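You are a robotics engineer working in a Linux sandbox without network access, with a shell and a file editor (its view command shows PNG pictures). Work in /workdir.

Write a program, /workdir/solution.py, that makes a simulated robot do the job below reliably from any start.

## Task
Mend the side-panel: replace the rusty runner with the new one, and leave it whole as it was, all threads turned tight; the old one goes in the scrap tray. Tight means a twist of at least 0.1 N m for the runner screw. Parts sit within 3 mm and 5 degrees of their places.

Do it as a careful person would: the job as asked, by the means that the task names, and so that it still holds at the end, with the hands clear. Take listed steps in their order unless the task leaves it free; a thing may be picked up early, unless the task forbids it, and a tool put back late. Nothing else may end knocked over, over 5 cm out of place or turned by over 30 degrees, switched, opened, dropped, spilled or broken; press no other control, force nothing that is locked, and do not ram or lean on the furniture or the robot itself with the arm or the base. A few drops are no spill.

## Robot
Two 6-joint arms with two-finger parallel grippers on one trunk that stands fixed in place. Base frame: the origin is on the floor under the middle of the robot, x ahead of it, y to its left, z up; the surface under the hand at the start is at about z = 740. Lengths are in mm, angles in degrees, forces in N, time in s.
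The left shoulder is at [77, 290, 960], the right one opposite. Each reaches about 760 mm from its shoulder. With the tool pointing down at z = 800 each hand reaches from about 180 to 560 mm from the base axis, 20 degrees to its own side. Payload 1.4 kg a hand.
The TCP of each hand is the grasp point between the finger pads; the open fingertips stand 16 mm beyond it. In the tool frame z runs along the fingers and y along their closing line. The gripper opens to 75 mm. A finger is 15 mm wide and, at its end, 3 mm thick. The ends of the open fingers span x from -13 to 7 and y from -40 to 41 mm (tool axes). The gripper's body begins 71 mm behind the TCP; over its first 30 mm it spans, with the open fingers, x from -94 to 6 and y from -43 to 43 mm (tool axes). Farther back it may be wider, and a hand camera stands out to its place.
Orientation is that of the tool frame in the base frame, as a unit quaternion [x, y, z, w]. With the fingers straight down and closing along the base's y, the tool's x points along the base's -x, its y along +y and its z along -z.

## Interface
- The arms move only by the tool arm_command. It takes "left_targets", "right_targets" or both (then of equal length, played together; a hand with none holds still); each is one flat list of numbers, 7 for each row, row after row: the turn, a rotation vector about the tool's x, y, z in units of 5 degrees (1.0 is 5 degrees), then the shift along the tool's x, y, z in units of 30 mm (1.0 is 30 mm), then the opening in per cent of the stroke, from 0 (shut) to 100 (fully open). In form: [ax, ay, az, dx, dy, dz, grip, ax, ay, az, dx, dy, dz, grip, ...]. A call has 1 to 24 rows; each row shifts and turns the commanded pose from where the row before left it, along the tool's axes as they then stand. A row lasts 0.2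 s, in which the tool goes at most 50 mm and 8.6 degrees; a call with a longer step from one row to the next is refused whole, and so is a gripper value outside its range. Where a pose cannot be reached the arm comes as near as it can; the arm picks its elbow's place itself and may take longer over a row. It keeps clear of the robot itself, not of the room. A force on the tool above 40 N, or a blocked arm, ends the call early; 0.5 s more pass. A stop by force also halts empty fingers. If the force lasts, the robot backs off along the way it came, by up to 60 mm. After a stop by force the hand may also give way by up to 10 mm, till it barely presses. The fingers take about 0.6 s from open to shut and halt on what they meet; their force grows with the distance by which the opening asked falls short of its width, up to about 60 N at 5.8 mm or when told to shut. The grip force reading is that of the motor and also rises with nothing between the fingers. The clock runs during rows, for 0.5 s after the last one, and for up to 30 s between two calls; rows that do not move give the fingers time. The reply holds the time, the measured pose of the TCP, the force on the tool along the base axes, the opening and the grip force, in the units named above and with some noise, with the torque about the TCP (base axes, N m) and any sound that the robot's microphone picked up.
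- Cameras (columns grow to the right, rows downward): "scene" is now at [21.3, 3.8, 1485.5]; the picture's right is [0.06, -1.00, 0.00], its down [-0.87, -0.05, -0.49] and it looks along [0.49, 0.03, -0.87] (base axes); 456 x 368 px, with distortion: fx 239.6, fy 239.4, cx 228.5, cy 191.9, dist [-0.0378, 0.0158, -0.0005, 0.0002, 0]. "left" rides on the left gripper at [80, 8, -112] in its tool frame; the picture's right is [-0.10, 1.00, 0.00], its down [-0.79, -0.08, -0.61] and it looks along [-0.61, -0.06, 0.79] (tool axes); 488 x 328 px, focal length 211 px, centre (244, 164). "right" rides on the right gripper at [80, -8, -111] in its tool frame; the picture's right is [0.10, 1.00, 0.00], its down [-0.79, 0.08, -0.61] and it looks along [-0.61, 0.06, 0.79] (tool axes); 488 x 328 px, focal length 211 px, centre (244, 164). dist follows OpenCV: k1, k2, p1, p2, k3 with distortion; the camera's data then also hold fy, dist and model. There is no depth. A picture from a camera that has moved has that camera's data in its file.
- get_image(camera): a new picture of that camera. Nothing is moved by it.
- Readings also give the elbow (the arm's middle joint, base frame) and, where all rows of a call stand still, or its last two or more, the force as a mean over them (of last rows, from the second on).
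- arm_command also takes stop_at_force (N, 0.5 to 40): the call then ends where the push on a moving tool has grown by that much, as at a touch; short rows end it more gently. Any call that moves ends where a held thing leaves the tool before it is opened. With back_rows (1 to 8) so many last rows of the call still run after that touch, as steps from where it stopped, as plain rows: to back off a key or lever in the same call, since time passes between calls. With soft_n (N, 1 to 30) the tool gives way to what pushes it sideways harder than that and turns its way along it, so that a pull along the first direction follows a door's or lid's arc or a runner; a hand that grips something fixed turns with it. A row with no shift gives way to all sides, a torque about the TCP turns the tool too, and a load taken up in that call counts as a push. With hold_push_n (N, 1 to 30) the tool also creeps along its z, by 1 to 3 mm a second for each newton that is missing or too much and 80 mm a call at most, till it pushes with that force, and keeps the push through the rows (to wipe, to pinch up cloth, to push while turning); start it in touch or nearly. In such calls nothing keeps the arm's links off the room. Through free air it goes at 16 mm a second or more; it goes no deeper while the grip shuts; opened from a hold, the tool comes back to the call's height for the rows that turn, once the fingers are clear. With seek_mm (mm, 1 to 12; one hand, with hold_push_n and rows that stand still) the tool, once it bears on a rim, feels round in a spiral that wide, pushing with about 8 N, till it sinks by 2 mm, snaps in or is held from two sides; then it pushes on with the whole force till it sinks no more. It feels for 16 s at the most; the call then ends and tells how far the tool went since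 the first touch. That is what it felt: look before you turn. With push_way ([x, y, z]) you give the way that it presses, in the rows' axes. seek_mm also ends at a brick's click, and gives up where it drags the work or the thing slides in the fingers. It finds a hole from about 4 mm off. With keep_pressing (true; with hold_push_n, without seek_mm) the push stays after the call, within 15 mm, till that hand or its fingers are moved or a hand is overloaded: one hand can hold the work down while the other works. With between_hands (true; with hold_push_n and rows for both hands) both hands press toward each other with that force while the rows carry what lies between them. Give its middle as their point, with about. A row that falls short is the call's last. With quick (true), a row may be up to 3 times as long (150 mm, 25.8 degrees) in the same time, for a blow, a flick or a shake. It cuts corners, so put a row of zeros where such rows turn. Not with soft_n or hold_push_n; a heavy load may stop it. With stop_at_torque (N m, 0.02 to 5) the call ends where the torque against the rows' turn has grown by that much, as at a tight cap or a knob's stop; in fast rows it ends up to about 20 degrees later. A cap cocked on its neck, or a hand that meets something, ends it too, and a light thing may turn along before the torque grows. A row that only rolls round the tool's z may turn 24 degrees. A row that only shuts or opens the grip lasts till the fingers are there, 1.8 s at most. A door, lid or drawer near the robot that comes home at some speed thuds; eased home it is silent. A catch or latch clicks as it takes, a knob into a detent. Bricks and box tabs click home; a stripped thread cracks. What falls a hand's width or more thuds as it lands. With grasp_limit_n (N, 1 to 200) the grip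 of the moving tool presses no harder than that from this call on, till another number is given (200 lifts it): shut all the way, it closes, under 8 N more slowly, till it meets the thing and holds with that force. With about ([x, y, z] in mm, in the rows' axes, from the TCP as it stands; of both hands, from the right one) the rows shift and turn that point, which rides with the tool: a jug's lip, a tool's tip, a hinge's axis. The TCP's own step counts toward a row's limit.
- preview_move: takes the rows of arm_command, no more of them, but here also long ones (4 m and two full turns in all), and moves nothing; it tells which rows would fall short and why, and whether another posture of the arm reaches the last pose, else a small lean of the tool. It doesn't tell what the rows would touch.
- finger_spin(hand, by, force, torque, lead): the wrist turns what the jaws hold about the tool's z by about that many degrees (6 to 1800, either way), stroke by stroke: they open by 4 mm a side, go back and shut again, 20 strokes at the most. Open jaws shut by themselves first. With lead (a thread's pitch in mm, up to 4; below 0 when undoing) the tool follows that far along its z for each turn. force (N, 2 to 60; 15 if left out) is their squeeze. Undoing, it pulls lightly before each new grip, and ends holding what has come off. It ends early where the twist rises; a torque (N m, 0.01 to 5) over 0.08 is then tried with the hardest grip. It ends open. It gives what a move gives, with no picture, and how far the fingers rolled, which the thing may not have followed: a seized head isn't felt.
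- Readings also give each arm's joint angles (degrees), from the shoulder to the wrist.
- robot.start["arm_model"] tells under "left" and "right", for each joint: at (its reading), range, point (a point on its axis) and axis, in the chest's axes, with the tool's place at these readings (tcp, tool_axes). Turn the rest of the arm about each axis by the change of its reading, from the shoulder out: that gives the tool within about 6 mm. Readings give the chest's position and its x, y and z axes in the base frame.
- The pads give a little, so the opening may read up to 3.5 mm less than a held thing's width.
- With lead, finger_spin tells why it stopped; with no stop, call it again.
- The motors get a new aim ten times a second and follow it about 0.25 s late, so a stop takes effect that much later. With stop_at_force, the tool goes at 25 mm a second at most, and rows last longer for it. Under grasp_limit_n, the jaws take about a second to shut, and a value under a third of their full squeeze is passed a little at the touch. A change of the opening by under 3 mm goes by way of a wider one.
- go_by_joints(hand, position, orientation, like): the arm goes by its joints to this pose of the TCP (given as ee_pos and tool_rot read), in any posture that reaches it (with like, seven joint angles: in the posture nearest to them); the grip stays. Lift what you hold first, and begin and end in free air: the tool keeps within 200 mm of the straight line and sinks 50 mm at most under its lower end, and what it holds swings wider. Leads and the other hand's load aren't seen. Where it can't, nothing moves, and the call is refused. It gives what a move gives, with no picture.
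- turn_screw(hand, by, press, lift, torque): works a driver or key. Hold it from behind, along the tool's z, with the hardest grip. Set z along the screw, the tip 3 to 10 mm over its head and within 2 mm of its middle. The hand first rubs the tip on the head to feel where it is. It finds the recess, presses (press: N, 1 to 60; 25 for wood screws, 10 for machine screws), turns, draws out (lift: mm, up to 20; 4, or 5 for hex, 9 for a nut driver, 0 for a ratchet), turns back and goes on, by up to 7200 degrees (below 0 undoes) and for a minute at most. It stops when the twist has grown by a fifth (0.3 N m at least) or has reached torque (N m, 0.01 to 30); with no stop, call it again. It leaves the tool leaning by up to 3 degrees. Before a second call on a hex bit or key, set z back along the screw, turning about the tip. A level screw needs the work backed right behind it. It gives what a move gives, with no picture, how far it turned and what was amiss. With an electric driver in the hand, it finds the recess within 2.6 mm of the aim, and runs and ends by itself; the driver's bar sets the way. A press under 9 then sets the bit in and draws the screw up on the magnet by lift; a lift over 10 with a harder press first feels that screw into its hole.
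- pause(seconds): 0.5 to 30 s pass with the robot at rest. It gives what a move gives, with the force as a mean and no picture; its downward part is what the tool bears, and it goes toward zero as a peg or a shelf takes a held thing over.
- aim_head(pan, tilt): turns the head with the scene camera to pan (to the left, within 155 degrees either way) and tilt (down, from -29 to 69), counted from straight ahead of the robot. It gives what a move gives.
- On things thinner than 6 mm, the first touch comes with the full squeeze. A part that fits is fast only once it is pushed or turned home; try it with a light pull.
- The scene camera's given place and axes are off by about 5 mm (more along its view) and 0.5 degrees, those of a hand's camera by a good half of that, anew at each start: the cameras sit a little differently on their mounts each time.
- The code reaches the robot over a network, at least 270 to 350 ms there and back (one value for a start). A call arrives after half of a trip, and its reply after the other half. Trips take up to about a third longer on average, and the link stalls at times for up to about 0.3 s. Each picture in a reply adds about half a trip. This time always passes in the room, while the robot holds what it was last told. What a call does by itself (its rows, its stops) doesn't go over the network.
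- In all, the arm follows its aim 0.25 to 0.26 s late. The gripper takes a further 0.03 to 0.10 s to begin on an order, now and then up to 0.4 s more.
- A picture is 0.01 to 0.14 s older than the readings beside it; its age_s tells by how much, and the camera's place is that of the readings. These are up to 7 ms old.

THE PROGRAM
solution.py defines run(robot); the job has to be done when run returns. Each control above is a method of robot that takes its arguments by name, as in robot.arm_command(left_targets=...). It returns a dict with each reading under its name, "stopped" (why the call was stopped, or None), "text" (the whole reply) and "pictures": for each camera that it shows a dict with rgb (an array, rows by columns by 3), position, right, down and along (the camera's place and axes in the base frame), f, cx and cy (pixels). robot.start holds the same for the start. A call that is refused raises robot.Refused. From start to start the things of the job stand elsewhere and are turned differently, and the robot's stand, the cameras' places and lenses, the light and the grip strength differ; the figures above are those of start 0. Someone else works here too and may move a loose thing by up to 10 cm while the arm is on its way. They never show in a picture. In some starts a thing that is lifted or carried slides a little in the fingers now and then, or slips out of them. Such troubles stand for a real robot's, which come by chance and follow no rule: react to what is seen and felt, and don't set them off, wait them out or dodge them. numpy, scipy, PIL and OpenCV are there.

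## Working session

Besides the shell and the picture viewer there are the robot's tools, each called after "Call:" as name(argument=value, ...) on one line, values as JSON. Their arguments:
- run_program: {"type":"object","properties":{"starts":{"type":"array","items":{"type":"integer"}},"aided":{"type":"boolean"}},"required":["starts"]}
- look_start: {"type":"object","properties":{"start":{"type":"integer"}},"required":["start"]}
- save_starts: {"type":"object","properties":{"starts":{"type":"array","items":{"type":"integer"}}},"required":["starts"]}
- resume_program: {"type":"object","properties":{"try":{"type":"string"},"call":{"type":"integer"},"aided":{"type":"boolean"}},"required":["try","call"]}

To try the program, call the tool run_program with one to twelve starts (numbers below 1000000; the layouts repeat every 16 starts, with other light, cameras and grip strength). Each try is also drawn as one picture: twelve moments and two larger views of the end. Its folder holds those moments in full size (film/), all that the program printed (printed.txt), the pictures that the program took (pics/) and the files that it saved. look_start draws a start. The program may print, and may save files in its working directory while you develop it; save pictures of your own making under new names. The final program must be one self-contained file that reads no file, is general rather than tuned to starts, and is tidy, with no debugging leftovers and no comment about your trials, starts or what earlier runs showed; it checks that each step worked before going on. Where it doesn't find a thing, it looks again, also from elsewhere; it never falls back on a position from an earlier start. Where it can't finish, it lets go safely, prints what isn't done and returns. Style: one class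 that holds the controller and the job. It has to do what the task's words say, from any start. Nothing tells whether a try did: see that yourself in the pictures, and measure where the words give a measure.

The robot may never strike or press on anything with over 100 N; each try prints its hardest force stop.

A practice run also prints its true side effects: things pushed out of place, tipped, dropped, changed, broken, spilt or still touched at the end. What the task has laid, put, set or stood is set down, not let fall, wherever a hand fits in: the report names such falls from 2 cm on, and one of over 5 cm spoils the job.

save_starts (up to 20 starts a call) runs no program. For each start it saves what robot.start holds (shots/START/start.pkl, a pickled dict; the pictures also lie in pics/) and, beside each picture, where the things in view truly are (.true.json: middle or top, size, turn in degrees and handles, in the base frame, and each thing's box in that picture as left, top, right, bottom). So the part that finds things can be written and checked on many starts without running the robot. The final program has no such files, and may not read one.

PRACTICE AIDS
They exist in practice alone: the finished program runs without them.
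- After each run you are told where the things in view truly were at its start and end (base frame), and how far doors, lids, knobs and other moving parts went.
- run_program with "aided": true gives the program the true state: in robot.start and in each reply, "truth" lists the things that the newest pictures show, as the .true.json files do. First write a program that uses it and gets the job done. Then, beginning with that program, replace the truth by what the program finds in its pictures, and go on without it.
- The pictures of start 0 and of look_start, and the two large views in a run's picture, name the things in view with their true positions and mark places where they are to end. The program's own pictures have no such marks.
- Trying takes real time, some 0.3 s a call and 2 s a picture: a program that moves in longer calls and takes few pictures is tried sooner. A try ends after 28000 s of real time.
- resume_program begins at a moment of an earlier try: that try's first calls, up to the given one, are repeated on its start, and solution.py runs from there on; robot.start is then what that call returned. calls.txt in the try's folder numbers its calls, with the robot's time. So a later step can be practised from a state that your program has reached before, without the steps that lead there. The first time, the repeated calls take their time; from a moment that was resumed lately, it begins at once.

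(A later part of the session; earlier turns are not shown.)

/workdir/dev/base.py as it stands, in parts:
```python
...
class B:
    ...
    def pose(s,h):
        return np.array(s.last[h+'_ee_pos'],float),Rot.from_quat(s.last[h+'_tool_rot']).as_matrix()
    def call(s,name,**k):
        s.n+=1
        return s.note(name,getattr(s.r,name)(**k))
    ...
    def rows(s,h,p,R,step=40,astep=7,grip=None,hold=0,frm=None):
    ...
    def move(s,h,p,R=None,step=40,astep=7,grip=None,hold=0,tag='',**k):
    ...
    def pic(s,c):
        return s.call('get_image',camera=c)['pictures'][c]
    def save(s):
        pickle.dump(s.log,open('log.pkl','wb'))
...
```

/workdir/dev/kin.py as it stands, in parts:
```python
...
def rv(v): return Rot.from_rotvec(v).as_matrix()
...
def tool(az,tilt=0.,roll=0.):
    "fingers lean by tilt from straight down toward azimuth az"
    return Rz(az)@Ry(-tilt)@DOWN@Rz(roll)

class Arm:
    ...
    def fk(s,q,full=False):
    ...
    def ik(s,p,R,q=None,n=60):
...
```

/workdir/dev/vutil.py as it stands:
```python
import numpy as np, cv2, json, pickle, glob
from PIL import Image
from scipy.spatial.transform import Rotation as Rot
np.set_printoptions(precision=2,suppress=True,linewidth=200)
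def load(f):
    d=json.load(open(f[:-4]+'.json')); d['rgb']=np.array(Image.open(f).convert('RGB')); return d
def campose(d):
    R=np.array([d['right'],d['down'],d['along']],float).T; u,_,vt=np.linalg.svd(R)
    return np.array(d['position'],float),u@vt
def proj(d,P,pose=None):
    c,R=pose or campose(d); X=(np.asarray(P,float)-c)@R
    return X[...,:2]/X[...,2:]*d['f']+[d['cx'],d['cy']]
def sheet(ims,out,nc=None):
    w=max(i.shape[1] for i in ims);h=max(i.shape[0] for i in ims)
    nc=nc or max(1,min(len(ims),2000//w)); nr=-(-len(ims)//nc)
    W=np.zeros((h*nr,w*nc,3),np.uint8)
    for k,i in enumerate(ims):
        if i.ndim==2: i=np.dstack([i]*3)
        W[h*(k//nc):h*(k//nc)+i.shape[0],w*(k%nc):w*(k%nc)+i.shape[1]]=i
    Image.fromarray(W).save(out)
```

View /workdir/view/a.png

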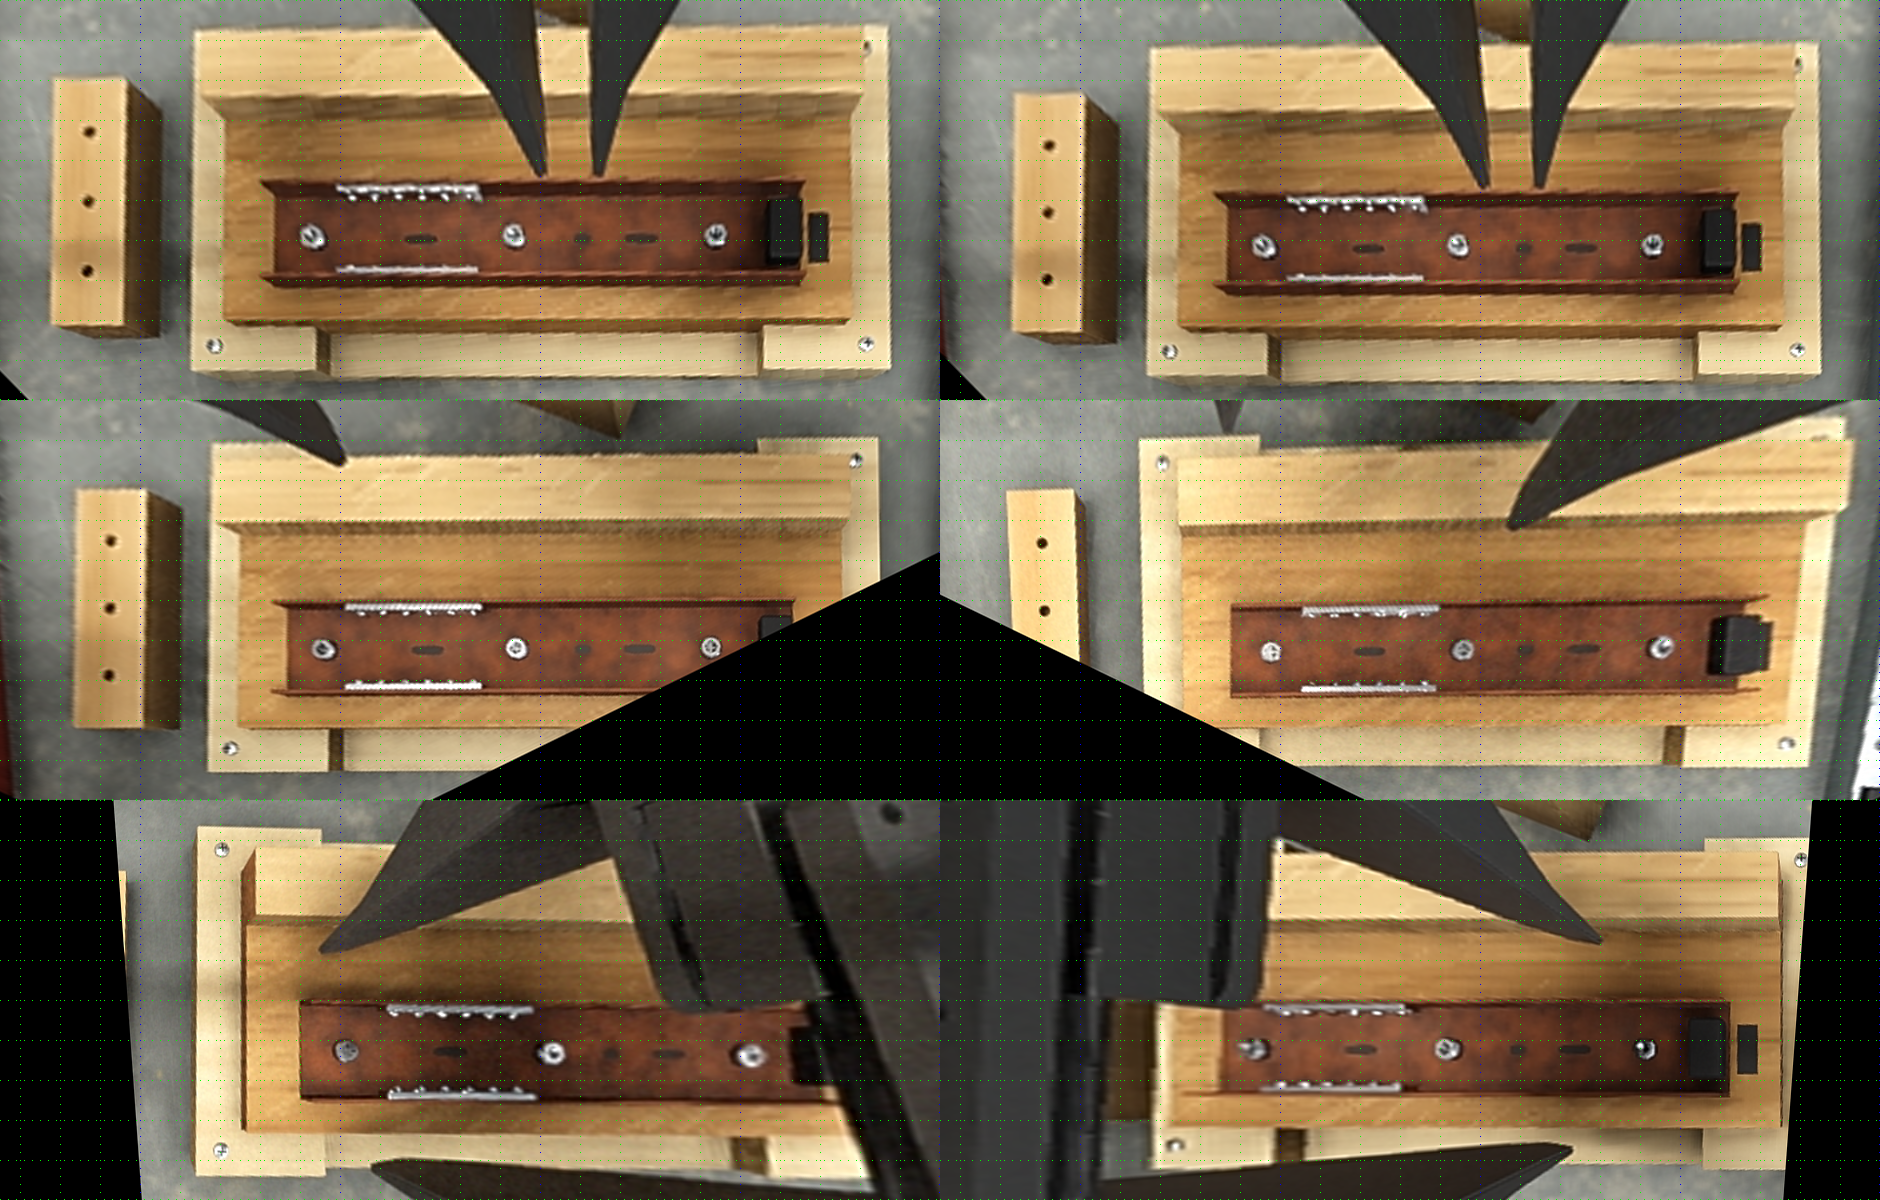

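```bash
cd /workdir; cat > dev/track.py <<'E'
import numpy as np, cv2
from scipy.spatial.transform import Rotation as Rot
from scipy.ndimage import map_coordinates

def geometry(g=None):
    p=dict(jx=85.,jy=172.,jz=759.,jb=749.,jn=110.,rail=33.,hx=60.,hy0=203.,hy1=237.,hz=762.,m0=-141.,m1=-131.,mw=12.,px=63.,py=150.,pz=767.,rz=783.,rw=22.5,rl=125.,rt=780.,hc=0.)
    p.update(g or {}); return p
def model(p,runner=True):
    B=[];S=[]
    def box(x0,x1,y0,y1,z0,z1): B.append([[min(x0,x1),min(y0,y1),z0],[max(x0,x1),max(y0,y1),z1]])
    def line(*pts):
        for a,b in zip(pts,pts[1:]): S.append((a,b))
    def rect(x0,x1,y0,y1,z): line((x0,y0,z),(x1,y0,z),(x1,y1,z),(x0,y1,z),(x0,y0,z))
    px,py,pz=p['px'],p['py'],p['pz']
    box(-px,px,-py,py,749,pz); box(p['rail'],px,-py,py,pz,p['rz'])
    line((p['rail'],-py,pz),(-px,-py,pz),(-px,py,pz),(p['rail'],py,pz)); rect(p['rail'],px,-py,py,p['rz'])
    jx,jy,jz,jn=p['jx'],p['jy'],p['jz'],p['jn']
    box(-jx,jx,-jy,jy,740,p['jb'])
    for s in(1,-1):
        box(-jx,jx,s*151,s*jy,749,jz)
        for t in(1,-1): box(t*64,t*jx,s*jn,s*jy,749,jz)
        line((-64,s*jn,jz),(-jx,s*jn,jz),(-jx,s*jy,jz),(jx,s*jy,jz),(jx,s*jn,jz),(64,s*jn,jz))
        line((s*jx,-jn,p['jb']),(s*jx,jn,p['jb']))
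    box(p['hc']-p['hx'],p['hc']+p['hx'],p['hy0'],p['hy1'],740,p['hz']); rect(p['hc']-p['hx'],p['hc']+p['hx'],p['hy0'],p['hy1'],p['hz'])
    rect(-25-p['mw'],-25+p['mw'],p['m0'],p['m1'],pz)
    if runner:
        for s in(1,-1):
            box(-25+s*21,-25+s*p['rw'],-125,125,pz,p['rt'])
            line((-25+s*p['rw'],-125,p['rt']),(-25+s*p['rw'],125,p['rt']))
            line((-25+s*p['rw'],-125,pz),(-25+s*p['rw'],125,pz))
        box(-41,-9,-123,-108,pz,779)
    return np.array(B,float),np.array(S,float)
def samples(S,n=None):
    P=[];T=[];ns=[]
    for i,(a,b) in enumerate(S):
        L=np.linalg.norm(b-a); k=n[i] if n is not None else max(2,int(L/4)); ns.append(k)
        P.append(a+np.outer((np.arange(k)+.75)/(k+.5),b-a)); T.append(np.tile((b-a)/L,(k,1)))
    return np.concatenate(P),np.concatenate(T),ns
def hidden(P,c,B):
    d=c-P; d[np.abs(d)<1e-9]=1e-9
    lo=(B[:,None,0]+.3-P)/d; hi=(B[:,None,1]-.3-P)/d
    t0=np.minimum(lo,hi).max(2); t1=np.maximum(lo,hi).min(2)
    return ((t1>np.maximum(t0,0))&(t0<1)).any(0)
def features(rgb,sig=0.7):
    f=cv2.GaussianBlur(rgb.astype(np.float32),(0,0),sig)
    l=np.log(f.mean(2)+25); w=np.log(f[...,0]+25)-np.log(f[...,2]+25)
    F=np.dstack([l,w])
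    return np.dstack([cv2.Sobel(F,cv2.CV_32F,1,0,ksize=1)/2,cv2.Sobel(F,cv2.CV_32F,0,1,ksize=1)/2])
def look(G,uv):
    uv=(uv-.5).astype(np.float32)
    return cv2.remap(G,uv[...,0],uv[...,1],cv2.INTER_LINEAR)
def project(d,P,c,R):
    X=(P-c)@R; return X[...,:2]/np.maximum(X[...,2:],1)*d['f']+[d['cx'],d['cy']]
def grip_mask(d,cR,tR,gap):
    m=np.zeros(d['rgb'].shape[:2],np.uint8); p,R=tR
    for s in(1,-1):
        h=gap/2
        for pts in ([(7,h,17),(-5,h,17),(7,h+3,17),(-5,h+3,17),(9,h,-12),(9,h+9,-12),(-28,h,-12),(-28,h+9,-12)],
                    [(9,h,-12),(9,h+9,-12),(-28,h,-12),(-28,h+9,-12),(11,h,-58),(11,h+25,-58),(-80,h,-58),(-80,h+25,-58)]):
            uv=project(d,p+(np.array(pts)*[1,s,1])@R.T,*cR); cv2.fillConvexPoly(m,cv2.convexHull(np.int32(uv)),1)
    uv=project(d,p+np.array([(x,y,z) for x in(-75,8) for y in(-52,52) for z in(-60,-100)])@R.T,*cR); cv2.fillConvexPoly(m,cv2.convexHull(np.int32(uv)),1)
    return cv2.dilate(m,np.ones((11,11),np.uint8))
def visible(d,P,T,B,c,R,mask):
    uv=project(d,P,c,R); t=project(d,P+T,c,R)-uv; t/=np.linalg.norm(t,axis=1)[:,None]+1e-9
    h,w=mask.shape; ok=(uv[:,0]>3)&(uv[:,0]<w-3)&(uv[:,1]>3)&(uv[:,1]<h-3)&~hidden(P,c,B)
    ok[ok]=mask[np.int32(uv[ok,1]),np.int32(uv[ok,0])]==0
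    return ok,uv,np.c_[-t[:,1],t[:,0]]
def match(G,uv,n,reach):
    s=np.arange(-reach-1,reach+1.01,.5); g=look(G,uv[:,None]+s[None,:,None]*n[:,None])
    a=np.linalg.norm(g[...,:2]*n[:,None,:1]+g[...,2:]*n[:,None,1:],axis=2)
    b=np.linalg.norm(g[...,:2]*n[:,None,1:]-g[...,2:]*n[:,None,:1],axis=2)
    peak=np.zeros_like(a,bool); peak[:,2:-2]=(a[:,2:-2]>=a[:,1:-3])&(a[:,2:-2]>a[:,3:-1])
    q=np.clip(a-1.5*b,0,None); q=q/(q+.04)
    sc=q*peak*np.exp(-.5*(s/(.7*reach))**2); k=sc.argmax(1).clip(2,len(s)-3); i=np.arange(len(k))
    w=np.clip(a[i[:,None],k[:,None]+np.arange(-2,3)]-.6*a[i,k][:,None],0,None)+1e-9
    off=s[k]+(w*np.arange(-2,3)*.5).sum(1)/w.sum(1)
    return off,q[i,k]*peak[i,k]
def jac(d,P,c,R,n,piv):
    X=(P-c)@R; z=X[:,2]
    g=np.c_[n/z[:,None],-(n*X[:,:2]).sum(1)/z**2]*d['f']@R.T
    return -np.c_[g,np.cross(P-piv,g)*np.pi/180]
def refine(d,G,P,T,B,c,R,mask,piv,reaches,sig=(10,5)):
    x=np.zeros(6); c0,R0=c,R; L=np.diag(1/np.repeat(sig,3)**2.)
    for reach in reaches:
        ok,uv,n=visible(d,P,T,B,c,R,mask)
        if ok.sum()<20: return c,R,0,0,np.eye(6)
        off,q=match(G,uv[ok],n[ok],reach); J=jac(d,P[ok],c,R,n[ok],piv+x[:3]); dx=np.zeros(6)
        for it in range(4):
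            r=off-J@dx; w=q**2/(1+(r/(.25*reach+.1))**2)**2*(3/(1+reach))
            H=J.T@(J*w[:,None])+L; dx=np.linalg.solve(H,J.T@(w*off)-L@x)
        x+=dx; Q=Rot.from_rotvec(np.radians(x[3:])).as_matrix(); c=piv+x[:3]+Q@(c0-piv); R=Q@R0
    r=off-J@dx
    return c,R,float((q*np.exp(-.5*(r/.6)**2)).sum()),ok.sum(),H
def locate(d,G,P,T,B,c,R,mask,piv,span=45,keep=5):
    ok=~hidden(P,c,B); uv=project(d,P,c,R); t=project(d,P+T,c,R)-uv; t/=np.linalg.norm(t,axis=1)[:,None]+1e-9
    ang=np.int32(np.round(np.arctan2(t[:,0],-t[:,1])/np.pi*8))%8; E=[]
    for k in range(8):
        n=np.cos(k*np.pi/8),np.sin(k*np.pi/8)
        a=np.linalg.norm(G[...,:2]*n[0]+G[...,2:]*n[1],axis=2)-1.5*np.linalg.norm(G[...,:2]*n[1]-G[...,2:]*n[0],axis=2)
        a=np.clip(a,0,None); a=a/(a+.06)*(mask==0)
        E.append(cv2.GaussianBlur(a.astype(np.float32),(0,0),2)-cv2.GaussianBlur(a.astype(np.float32),(0,0),10))
    E=np.pad(np.array(E),((0,0),(1,1),(1,1))); g=np.arange(-span,span+1,2.5)/d['f']; sc=np.zeros((len(g),len(g))); Pk=P[ok][::2]; ak=ang[ok][::2]
    for i,a in enumerate(g):
        Q=Rot.from_rotvec(np.c_[np.full(len(g),a),g,0*g]).as_matrix(); X=((Pk-c)@R)@Q
        u=X[...,:2]/np.maximum(X[...,2:],1)*d['f']+[d['cx']+1,d['cy']+1]
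        sc[i]=E[ak,np.int32(u[...,1]).clip(0,E.shape[1]-1),np.int32(u[...,0]).clip(0,E.shape[2]-1)].sum(1)
    pk=np.argwhere(sc==cv2.dilate(sc,np.ones((3,3)))); pk=pk[np.argsort(-sc[tuple(pk.T)])][:keep]; out=[]
    for i,j in pk:
        out.append(refine(d,G,P,T,B,c,R@Rot.from_rotvec([g[i],g[j],0]).as_matrix(),mask,piv,[8,8,6,5,4,3,2,2,1.5,1.5]))
    out.sort(key=lambda o:-o[2]); return out
E
cat > dev/an4.py <<'E'
import sys,time; sys.path.insert(0,'dev')
from vutil import *
from track import *
def shots(run):
    for name,r in pickle.load(open(f'runs/{run}/log.pkl','rb')):
        if 'left_ee_pos' in r: last=r
        for h,d in (r.get('pictures') or {}).items():
            if h!='scene': yield h,d,last
def draw(d,P,T,B,c,R,mask,k=1):
    im=cv2.resize(d['rgb'],None,fx=k,fy=k,interpolation=cv2.INTER_CUBIC); ok,uv,n=visible(d,P,T,B,c,R,mask)
    for u in np.int32(uv[ok]*k): im[u[1],u[0]]=(0,255,0)
    m=cv2.resize(mask,None,fx=k,fy=k); im[cv2.morphologyEx(m,cv2.MORPH_GRADIENT,np.ones((2,2)))>0]=(255,0,255); return im
if __name__=='__main__':
  B,S=model(geometry()); P,T,ns=samples(S); O=np.array([440,-20,0.]); ims=[]; out=[]
  for run in ['004_start0','002_start1']:
   for h,d,r in shots(run):
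    c,R=campose(d); c=c-O; tp=np.array(r[h+'_ee_pos'])-O; tR=Rot.from_quat(r[h+'_tool_rot']).as_matrix()
    mask=grip_mask(d,(c,R),(tp,tR),r[h+'_finger_gap']); G=features(d['rgb']); t=time.time()
    o=locate(d,G,P,T,B,c,R,mask,tp); c2,R2,sc,n,H=o[0]; Q=R2@R.T
    print(h,tp+O,'dTCP',c2+Q@(tp-c)-tp,'rot',np.degrees(Rot.from_matrix(Q).as_rotvec()),[round(x[2]) for x in o],n,round(time.time()-t,2))
    ims.append(draw(d,P,T,B,c2,R2,mask)[:230]); out.append((h,d,r,c2,R2,mask,sc,n))
  sheet(ims,'view/a.png'); pickle.dump(out,open('view/fits.pkl','wb'))
E
python3 dev/an4.py
```

```text
right [ 289.4 -161.2  990.9] dTCP [-6.55 12.84  2.23] rot [ 1.44 -5.68  0.65] [412, 321, 315, 252, 189] 665 0.4
left [305.  135.7 971.5] dTCP [-0.99  4.46 -2.89] rot [ 0.99  3.68 -0.16] [330, 245, 230, 185, 181] 571 0.39
right [437.1 -63.7 899.7] dTCP [ 9.3   9.74 14.26] rot [ 5.72 -8.41  1.27] [308, 253, 252, 234, 151] 602 0.39
right [437.6 -22.3 871.6] dTCP [-6.7  -0.44 -2.39] rot [ 3.22 -3.04  2.25] [234, 185, 181, 174, 170] 586 0.38
right [467.7 -62.2 861.8] dTCP [14.75 13.43 19.31] rot [  4.56 -11.54   1.14] [245, 221, 202, 136, 122] 418 0.35
right [ 418.2 -104.5  828. ] dTCP [-22.02  15.94  -4.07] rot [ 3.38 -5.36  1.44] [237, 174, 129, 127, 116] 546 0.38
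right [ 414.6 -106.8  825.4] dTCP [-2.31  9.12  3.48] rot [ 2.93 -4.24  0.94] [159, 143, 94, 89, 50] 314 0.34
right [ 413.3 -104.3  824.8] dTCP [-6.84 28.6   7.92] rot [ 1.63 -3.68  1.3 ] [233, 199, 188, 188, 138] 434 0.36
right [415.5 -11.6 834.3] dTCP [-6.31 35.91  5.61] rot [ 2.64 -3.23  0.73] [188, 180, 108, 100, 80] 384 0.35
right [429.6  36.9 844.1] dTCP [-2.48  3.19  6.32] rot [ 3.53 -2.75  1.79] [164, 120, 96, 94, 64] 361 0.34
right [ 416.2 -101.9  809. ] dTCP [-6.25  8.23  1.2 ] rot [ 1.93 -5.92  1.16] [316, 210, 202, 166, 144] 547 0.36
left [379.6 133.3 910.1] dTCP [ 0.64  5.89 -6.08] rot [ 0.44  3.52 -0.46] [304, 125, 110, 85, 82] 535 0.35
left [379.7 133.2 910.3] dTCP [ 0.44 -0.7  -5.33] rot [ 0.94  3.53 -0.39] [315, 121, 112, 110, 75] 593 0.38
right [379.4 -60.7 895.5] dTCP [-7.52  9.03 -0.53] rot [ 2.4  -5.5   0.94] [384, 271, 268, 244, 157] 670 0.42
left [379.9 133.  910.5] dTCP [ 1.27 -0.41 -4.75] rot [ 0.88  3.91 -0.28] [317, 106, 104, 88, 71] 593 0.4
left [449.5  55.3 901. ] dTCP [ 4.69 10.53 -7.44] rot [ 0.81  5.55 -0.3 ] [312, 263, 192, 156, 108] 645 0.43
left [461.    1.1 878.1] dTCP [ 0.66 11.6  -9.88] rot [ 1.78  3.99 -0.82] [234, 232, 197, 135, 102] 481 0.35
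left [470.5  99.7 863.6] dTCP [-2.78 -1.81  2.62] rot [2.25 4.41 0.52] [184, 165, 156, 151, 120] 517 0.35
left [416.   87.4 826.4] dTCP [ 0.05  8.55 -4.7 ] rot [ 0.23  3.53 -0.27] [280, 172, 162, 157, 141] 549 0.43
left [414.5  87.7 824.5] dTCP [-9.4   7.61 -9.61] rot [ 3.01  9.21 -0.84] [107, 103, 97, 78, 72] 281 0.33
left [450.  148.5 841.4] dTCP [ 2.25  4.3  -5.81] rot [-1.17  5.21 -1.19] [189, 188, 162, 145, 128] 448 0.34
left [438.3 199.5 824.9] dTCP [  0.66   3.05 -12.36] rot [-4.56  4.55 -0.67] [110, 82, 79, 72, 45] 210 0.31
left [439.3 202.3 825.5] dTCP [ 2.57 -0.98 -5.89] rot [ 0.37  5.25 -0.73] [68, 63, 60, 50, 42] 159 0.32
left [417.  -10.  833.2] dTCP [ 2.43 12.29 -5.67] rot [ 1.65  3.9  -0.46] [224, 212, 209, 159, 114] 393 0.34
right [ 418.  -105.1  811.1] dTCP [-6.22 13.17  6.28] rot [ 3.7  -4.74  1.42] [221, 202, 197, 195, 152] 598 0.36
right [ 343.  -195.   971.1] dTCP [-1.11  9.54  3.94] rot [-0.54  1.68  0.26] [350, 255, 254, 182, 175] 703 0.37
left [297.8 154.8 971.2] dTCP [-0.22 -0.41 -1.93] rot [0.32 0.55 2.55] [346, 278, 252, 186, 159] 625 0.37
left [515.6 202.8 899.8] dTCP [-2.22 -0.15 -2.01] rot [-0.26  0.75  2.61] [56, 43, 41, 35, 35] 89 0.28
left [450.9 200.9 831.9] dTCP [ 0.21 25.18 -0.1 ] rot [-0.06  0.37  2.3 ] [128, 124, 114, 109, 98] 269 0.33
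left [413.6  62.9 834. ] dTCP [ 0.66  1.15 -1.48] rot [0.6  0.51 2.54] [326, 213, 213, 174, 109] 562 0.37
right [ 470.4 -279.4  851.7] dTCP [ 2.95  2.91 -0.8 ] rot [1.66 1.69 0.78] [128, 101, 93, 90, 71] 273 0.31
right [413.8 -82.2 833.1] dTCP [-0.48  1.29 -0.79] rot [-0.58  1.58  0.48] [277, 204, 182, 136, 111] 565 0.36
right [ 478.4 -155.5  875.2] dTCP [ 5.51  2.99 -9.78] rot [-0.19  3.61  1.59] [166, 166, 144, 110, 62] 247 0.3
right [ 560.8 -260.4  874.5] dTCP [ 0.6  -3.59 -4.96] rot [2.12 3.51 0.6 ] [218, 164, 161, 157, 134] 509 0.35
```

View /workdir/view/a.png

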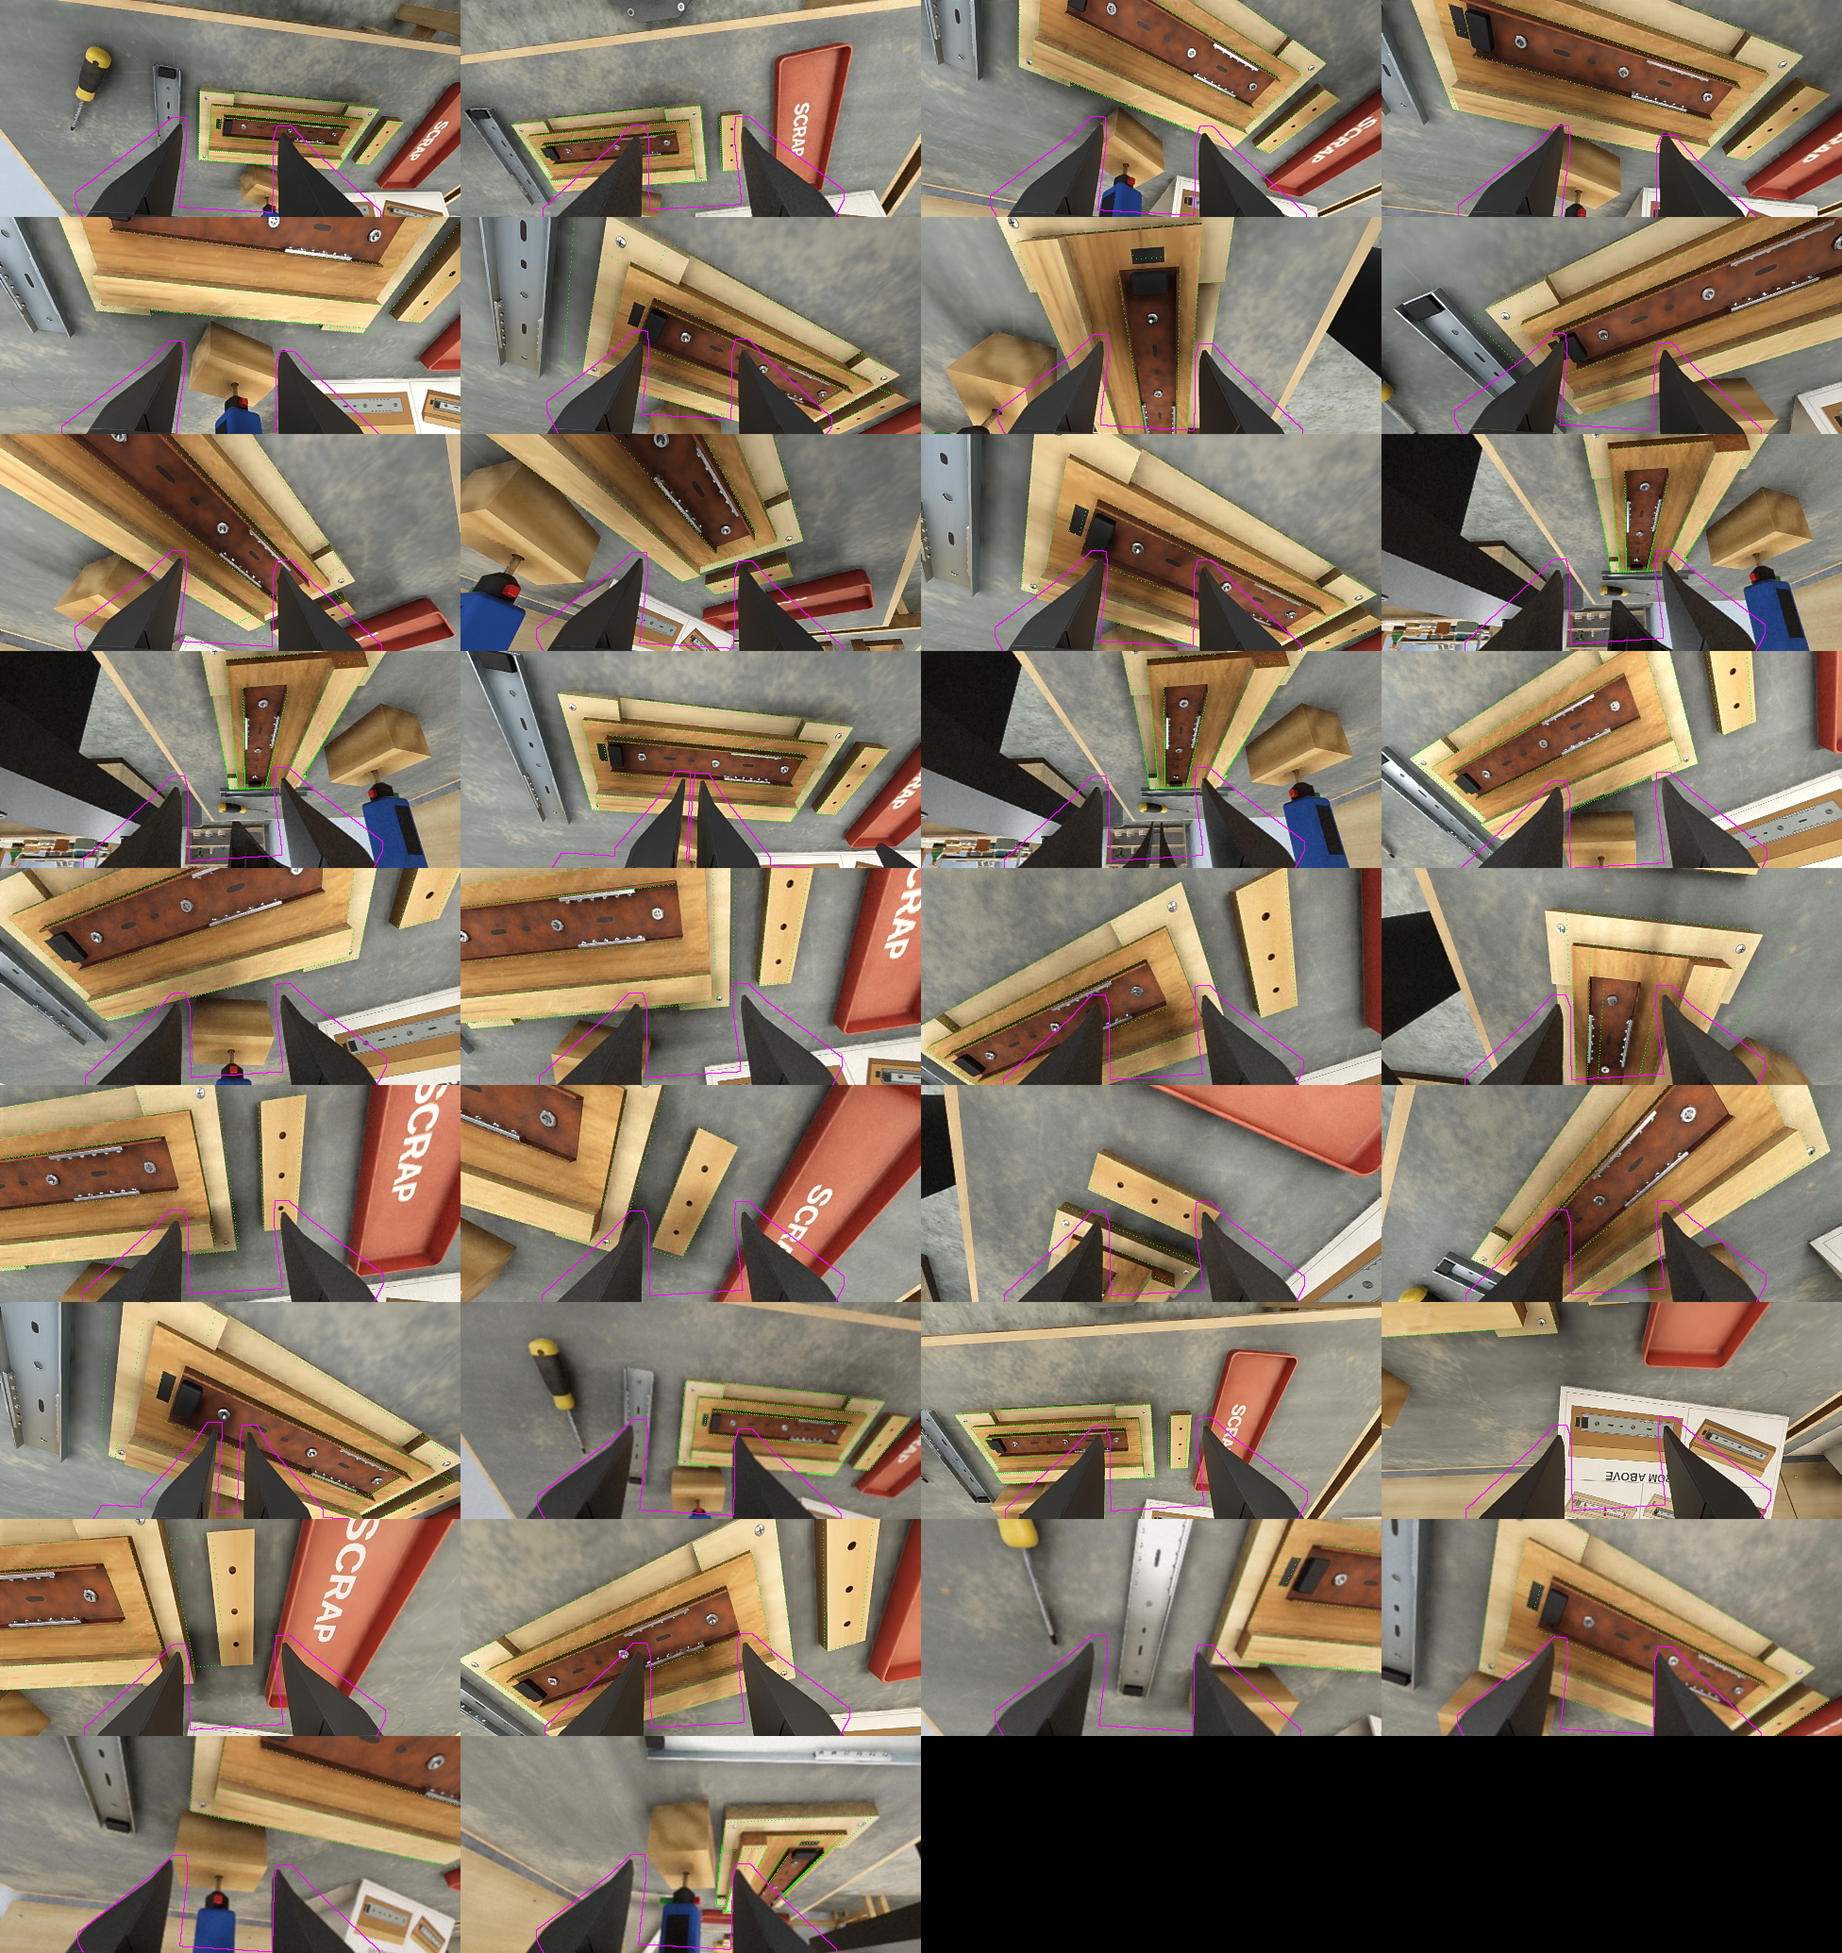

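```bash
cd /workdir; cat > dev/base2.py <<'E'
BAND=np.radians([.33,.7,.72,.7,.5,.5])
class B2(B):
    def __init__(s,robot,model=None):
        B.__init__(s,robot); m=model or robot.start['arm_model']
        s.arm={h:Arm(m[h],np.array([0,0,960.])) for h in('left','right')}
        s.bias={h:np.zeros(6) for h in s.arm}
    def q(s,h):
        a=s.arm[h]; return a.ik(*s.pose(h),np.radians(s.last[h+'_joint angles'])[a.k])[0]
    def settle(s,h,p,R,tol=.5,n=6,k=.85,pt=np.zeros(3),**kw):
        a=s.arm[h]; p=np.array(p,float)
        for i in range(n):
            q=s.q(h); qt,e=a.ik(p,R,q); d=qt-q
            pp,RR=s.pose(h); err=pp+RR@pt-p-R@pt
            print('   settle',i,err.round(2),np.degrees(d).round(2).tolist())
            if np.linalg.norm(err)<tol: break
            pc,Rc=a.fk(qt+s.bias[h]+k*BAND*np.clip(d/np.radians(.08),-1,1))
            s.quiet=True; s.move(h,pc,Rc,step=10,astep=4,**kw); s.quiet=False
    quiet=False
    def show(s,h,tag=''):
        if not s.quiet: B.show(s,h,tag)
def tr(b,*names):
    for t in b.last['truth']:
        if any(n in t['name'] for n in names): print('    ',{k:v for k,v in t.items() if k not in('box','size','shut_open','moves')})
def run(robot):
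    b=B2(robot)
    try: job(b)
    finally: b.save()
E
cat > dev/e4.py <<'E'
def job(b):
    b.move('left',[330,260,930],tool(0,20))
    h='right'; Q=rv(np.radians([1.9,-5.5,1.1])); R=Q.T@tool(40,0); S=np.array([415,-105,0])-[-6.2,8.2,1.2]
    b.move(h,S+[0,0,860],R,grip=28)
    for z in (820,800):
        b.settle(h,S+[0,0,z],R,tol=.3); b.pic(h)
    rng=np.random.default_rng(0)
    for i in range(6): b.settle(h,S+[0,0,802]+rng.normal(0,1.5,3),R,tol=.3)
    b.settle(h,S+[0,0,796],R,tol=.3); b.pic(h)
E
cat dev/kin.py dev/base.py dev/base2.py dev/e4.py > solution.py
```

```text
(no output)
```

Call:
run_program(starts=[0], aided=true)

```text
start 0: the program ran to its end; ended at 67 s after 59 calls; force stops 0; side effects: none; picture: runs/005_start0/film.png
truly, at the start (base frame, mm): runner middle [450.0, -258.0, 746.0], turned 176.0 degrees; runner screw middle [415.0, 85.0, 765.0], turned -90.0 degrees; runner screw middle [415.0, -10.0, 765.0], turned -90.0 degrees; runner screw middle [415.0, -105.0, 765.0], turned -90.0 degrees; rusty runner middle [415.0, -20.0, 773.0], turned -90.0 degrees; scrap tray top [433.0, 336.0, 744.0], turned 6.0 degrees; oak side-panel middle [440.0, -20.0, 766.0], turned -90.0 degrees; scrap tray middle [433.0, 336.0, 754.0], turned 6.0 degrees; electric cross screwdriver middle [591.0, -21.0, 899.0], turned -111.0 degrees; cross screwdriver middle [394.0, -402.0, 755.0], turned -34.0 degrees; tool block middle [590.0, -21.0, 775.0], turned -111.0 degrees
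truly, at the end (base frame, mm): runner middle [450.0, -258.0, 746.0], turned 176.0 degrees; runner screw middle [415.0, 85.0, 765.0], turned -90.0 degrees; runner screw middle [415.0, -10.0, 765.0], turned -90.0 degrees; runner screw middle [415.0, -105.0, 765.0], turned -90.0 degrees; rusty runner middle [415.0, -20.0, 773.0], turned -90.0 degrees; scrap tray top [433.0, 336.0, 744.0], turned 6.0 degrees; oak side-panel middle [440.0, -20.0, 766.0], turned -90.0 degrees; tool block middle [590.0, -21.0, 775.0], turned -111.0 degrees; scrap tray middle [433.0, 336.0, 754.0], turned 6.0 degrees; electric cross screwdriver middle [591.0, -21.0, 899.0], turned -111.0 degrees; leaflet middle [722.0, 334.0, 873.0], turned -84.0 degrees
 [-1.9 -0.1  0.4] [-0.04, -0.05, 0.07, -0.48, 0.2, 0.06]
   settle 0 [-0.1 -0.5 -1.9] [0.04, -0.15, -0.2, 0.3, -0.08, -0.14]
   settle 1 [-2.5  0.2 -1.2] [-0.15, -0.12, -0.21, -0.15, 0.1, 0.04]
   settle 2 [ 0.8 -0.5 -1.6] [0.11, -0.17, -0.04, 0.3, -0.0, 0.04]
   settle 3 [-1.4  0.5 -0.7] [-0.12, -0.1, -0.05, -0.1, 0.07, -0.04]
   settle 4 [ 2.2  0.3 -1.9] [0.1, -0.22, 0.07, 0.58, -0.05, -0.08]
   settle 5 [-3.5 -0.5 -1.8] [-0.18, -0.01, -0.59, -0.0, -0.0, 0.11]
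   settle 0 [-3.5 -3.5 -0.8] [0.26, 0.7, -1.63, 0.57, 0.07, -0.17]
   settle 1 [-0.8 -0.4  2. ] [-0.06, 0.21, 0.01, -0.38, -0.08, 0.23]
   settle 2 [ 2.2  0.8 -0. ] [0.18, 0.19, -0.18, 0.69, 0.26, -0.25]
   settle 3 [-1.3 -0.3  1.6] [-0.12, 0.13, 0.04, -0.46, -0.17, 0.06]
   settle 4 [ 0.   0.1 -1.4] [0.07, 0.1, -0.47, 0.59, 0.11, -0.26]
   settle 5 [-1.7 -0.6 -0.2] [-0.05, 0.02, -0.2, -0.19, 0.06, 0.39]
   settle 0 [ 5.   1.9 -2.1] [0.09, -1.18, 1.82, -0.33, -0.03, -0.09]
   settle 1 [-1.2 -0.6 -3.6] [0.01, 0.02, -0.9, 0.87, 0.12, 0.31]
   settle 2 [-2.7 -2.  -3. ] [-0.02, -0.17, -0.59, 0.11, -0.22, -0.1]
   settle 3 [-1.6 -1.6 -1.1] [0.14, -0.07, -0.24, -0.15, 0.18, 0.23]
   settle 4 [ 1.1  1.5 -0.2] [-0.15, 0.02, 0.04, 0.36, -0.14, -0.23]
   settle 5 [-2.9 -2.8 -1.5] [0.14, 0.13, -0.78, 0.03, -0.02, 0.11]
   settle 0 [-1.  -0.8  0.9] [0.0, -0.28, 0.56, -0.88, -0.01, 0.19]
   settle 1 [-0.3 -1.1 -2.2] [0.11, 0.08, -0.66, 0.67, -0.0, 0.04]
   settle 2 [-1.6 -1.  -0. ] [-0.0, -0.09, 0.01, -0.42, -0.02, 0.07]
   settle 3 [ 1.7  0.3 -0.8] [0.12, 0.01, -0.09, 0.53, 0.07, -0.2]
   settle 4 [-0.2 -1.  -0.1] [-0.05, -0.05, 0.01, -0.14, -0.31, 0.23]
   settle 5 [ 0.7  0.  -0.6] [0.21, 0.05, -0.18, 0.38, 0.33, -0.31]
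   settle 0 [-2.7  0.7 -1.9] [-0.28, 0.3, -1.04, 0.7, -0.07, -0.2]
   settle 1 [-1.6 -0.4  0.4] [0.1, 0.08, -0.14, -0.25, 0.4, 0.06]
   settle 2 [1.4 1.4 0.7] [-0.17, 0.03, 0.21, 0.16, -0.26, -0.15]
   settle 3 [-5.1 -3.4 -1.6] [0.16, 0.11, -0.92, -0.33, 0.28, 0.37]
   settle 4 [ 0.9  1.5 -0.5] [-0.14, -0.06, 0.08, 0.3, -0.02, 0.04]
   settle 5 [-3.8 -2.9 -0.1] [0.09, 0.07, -0.46, -0.58, -0.07, -0.08]
   settle 0 [-1.2  0.7  5.2] [-0.09, 0.89, -0.36, -0.29, 0.21, 0.1]
   settle 1 [2.7 0.  2.2] [0.11, 0.3, 0.12, 0.21, -0.19, -0.08]
   settle 2 [-1.8  0.3  2. ] [-0.19, 0.24, -0.06, -0.45, -0.05, 0.1]
   settle 3 [2.3 0.8 0.7] [0.12, 0.22, -0.07, 0.53, 0.14, -0.06]
   settle 4 [-1.   0.2  1.9] [-0.13, 0.08, 0.24, -0.57, -0.06, 0.16]
   settle 5 [0.5 0.  1. ] [0.07, 0.19, -0.07, 0.08, 0.0, -0.36]
```

```bash
cd /workdir; cat > dev/e5.py <<'E'
def job(b):
    b.move('left',[330,260,930],tool(0,20))
    h='right'; a=b.arm[h]; P=np.array([420,-110,830.]); R=tool(40,10)
    b.move(h,P,R,grip=28); b.quiet=True
    q0=a.ik(P,R,b.q(h))[0]; rec=[]
    def go(dq,mode,**k):
        b.move(h,*a.fk(q0+np.radians(dq)),**k); rec.append((mode,np.array(dq,float),np.degrees(b.q(h)-q0)))
    x=0
    for st,n in [(.15,8),(-.15,16),(.15,16),(-.4,6),(.4,6),(-.4,3)]:
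        for i in range(n): x+=st; go(np.ones(6)*x*[1,1,-1,1,1,1],0)
    rng=np.random.default_rng(0)
    for mode,(amp,n) in enumerate([(1.2,10),(1.2,20),(.8,12)]):
      for i in range(8):
        t=rng.normal(0,.5,6); rows=[]; frm=b.cmd[h]
        for k in range(n+1):
            w=amp*(1-k/n)*(-1)**k*np.array([.6,1,-1,1,.8,.8]); to=a.fk(q0+np.radians(t+w))
            rows+=b.rows(h,*to,step=45,astep=8,frm=frm); frm=to
        b.call('arm_command',right_targets=[float(x) for r in rows for x in r]); b.cmd[h]=frm
        rec.append((mode+1,t,np.degrees(b.q(h)-q0))); b.quiet=False; b.show(h); b.quiet=True
    pickle.dump(rec,open('rec.pkl','wb'))
E
cat dev/kin.py dev/base.py dev/base2.py dev/e5.py > solution.py
```

```text
(no output)
```

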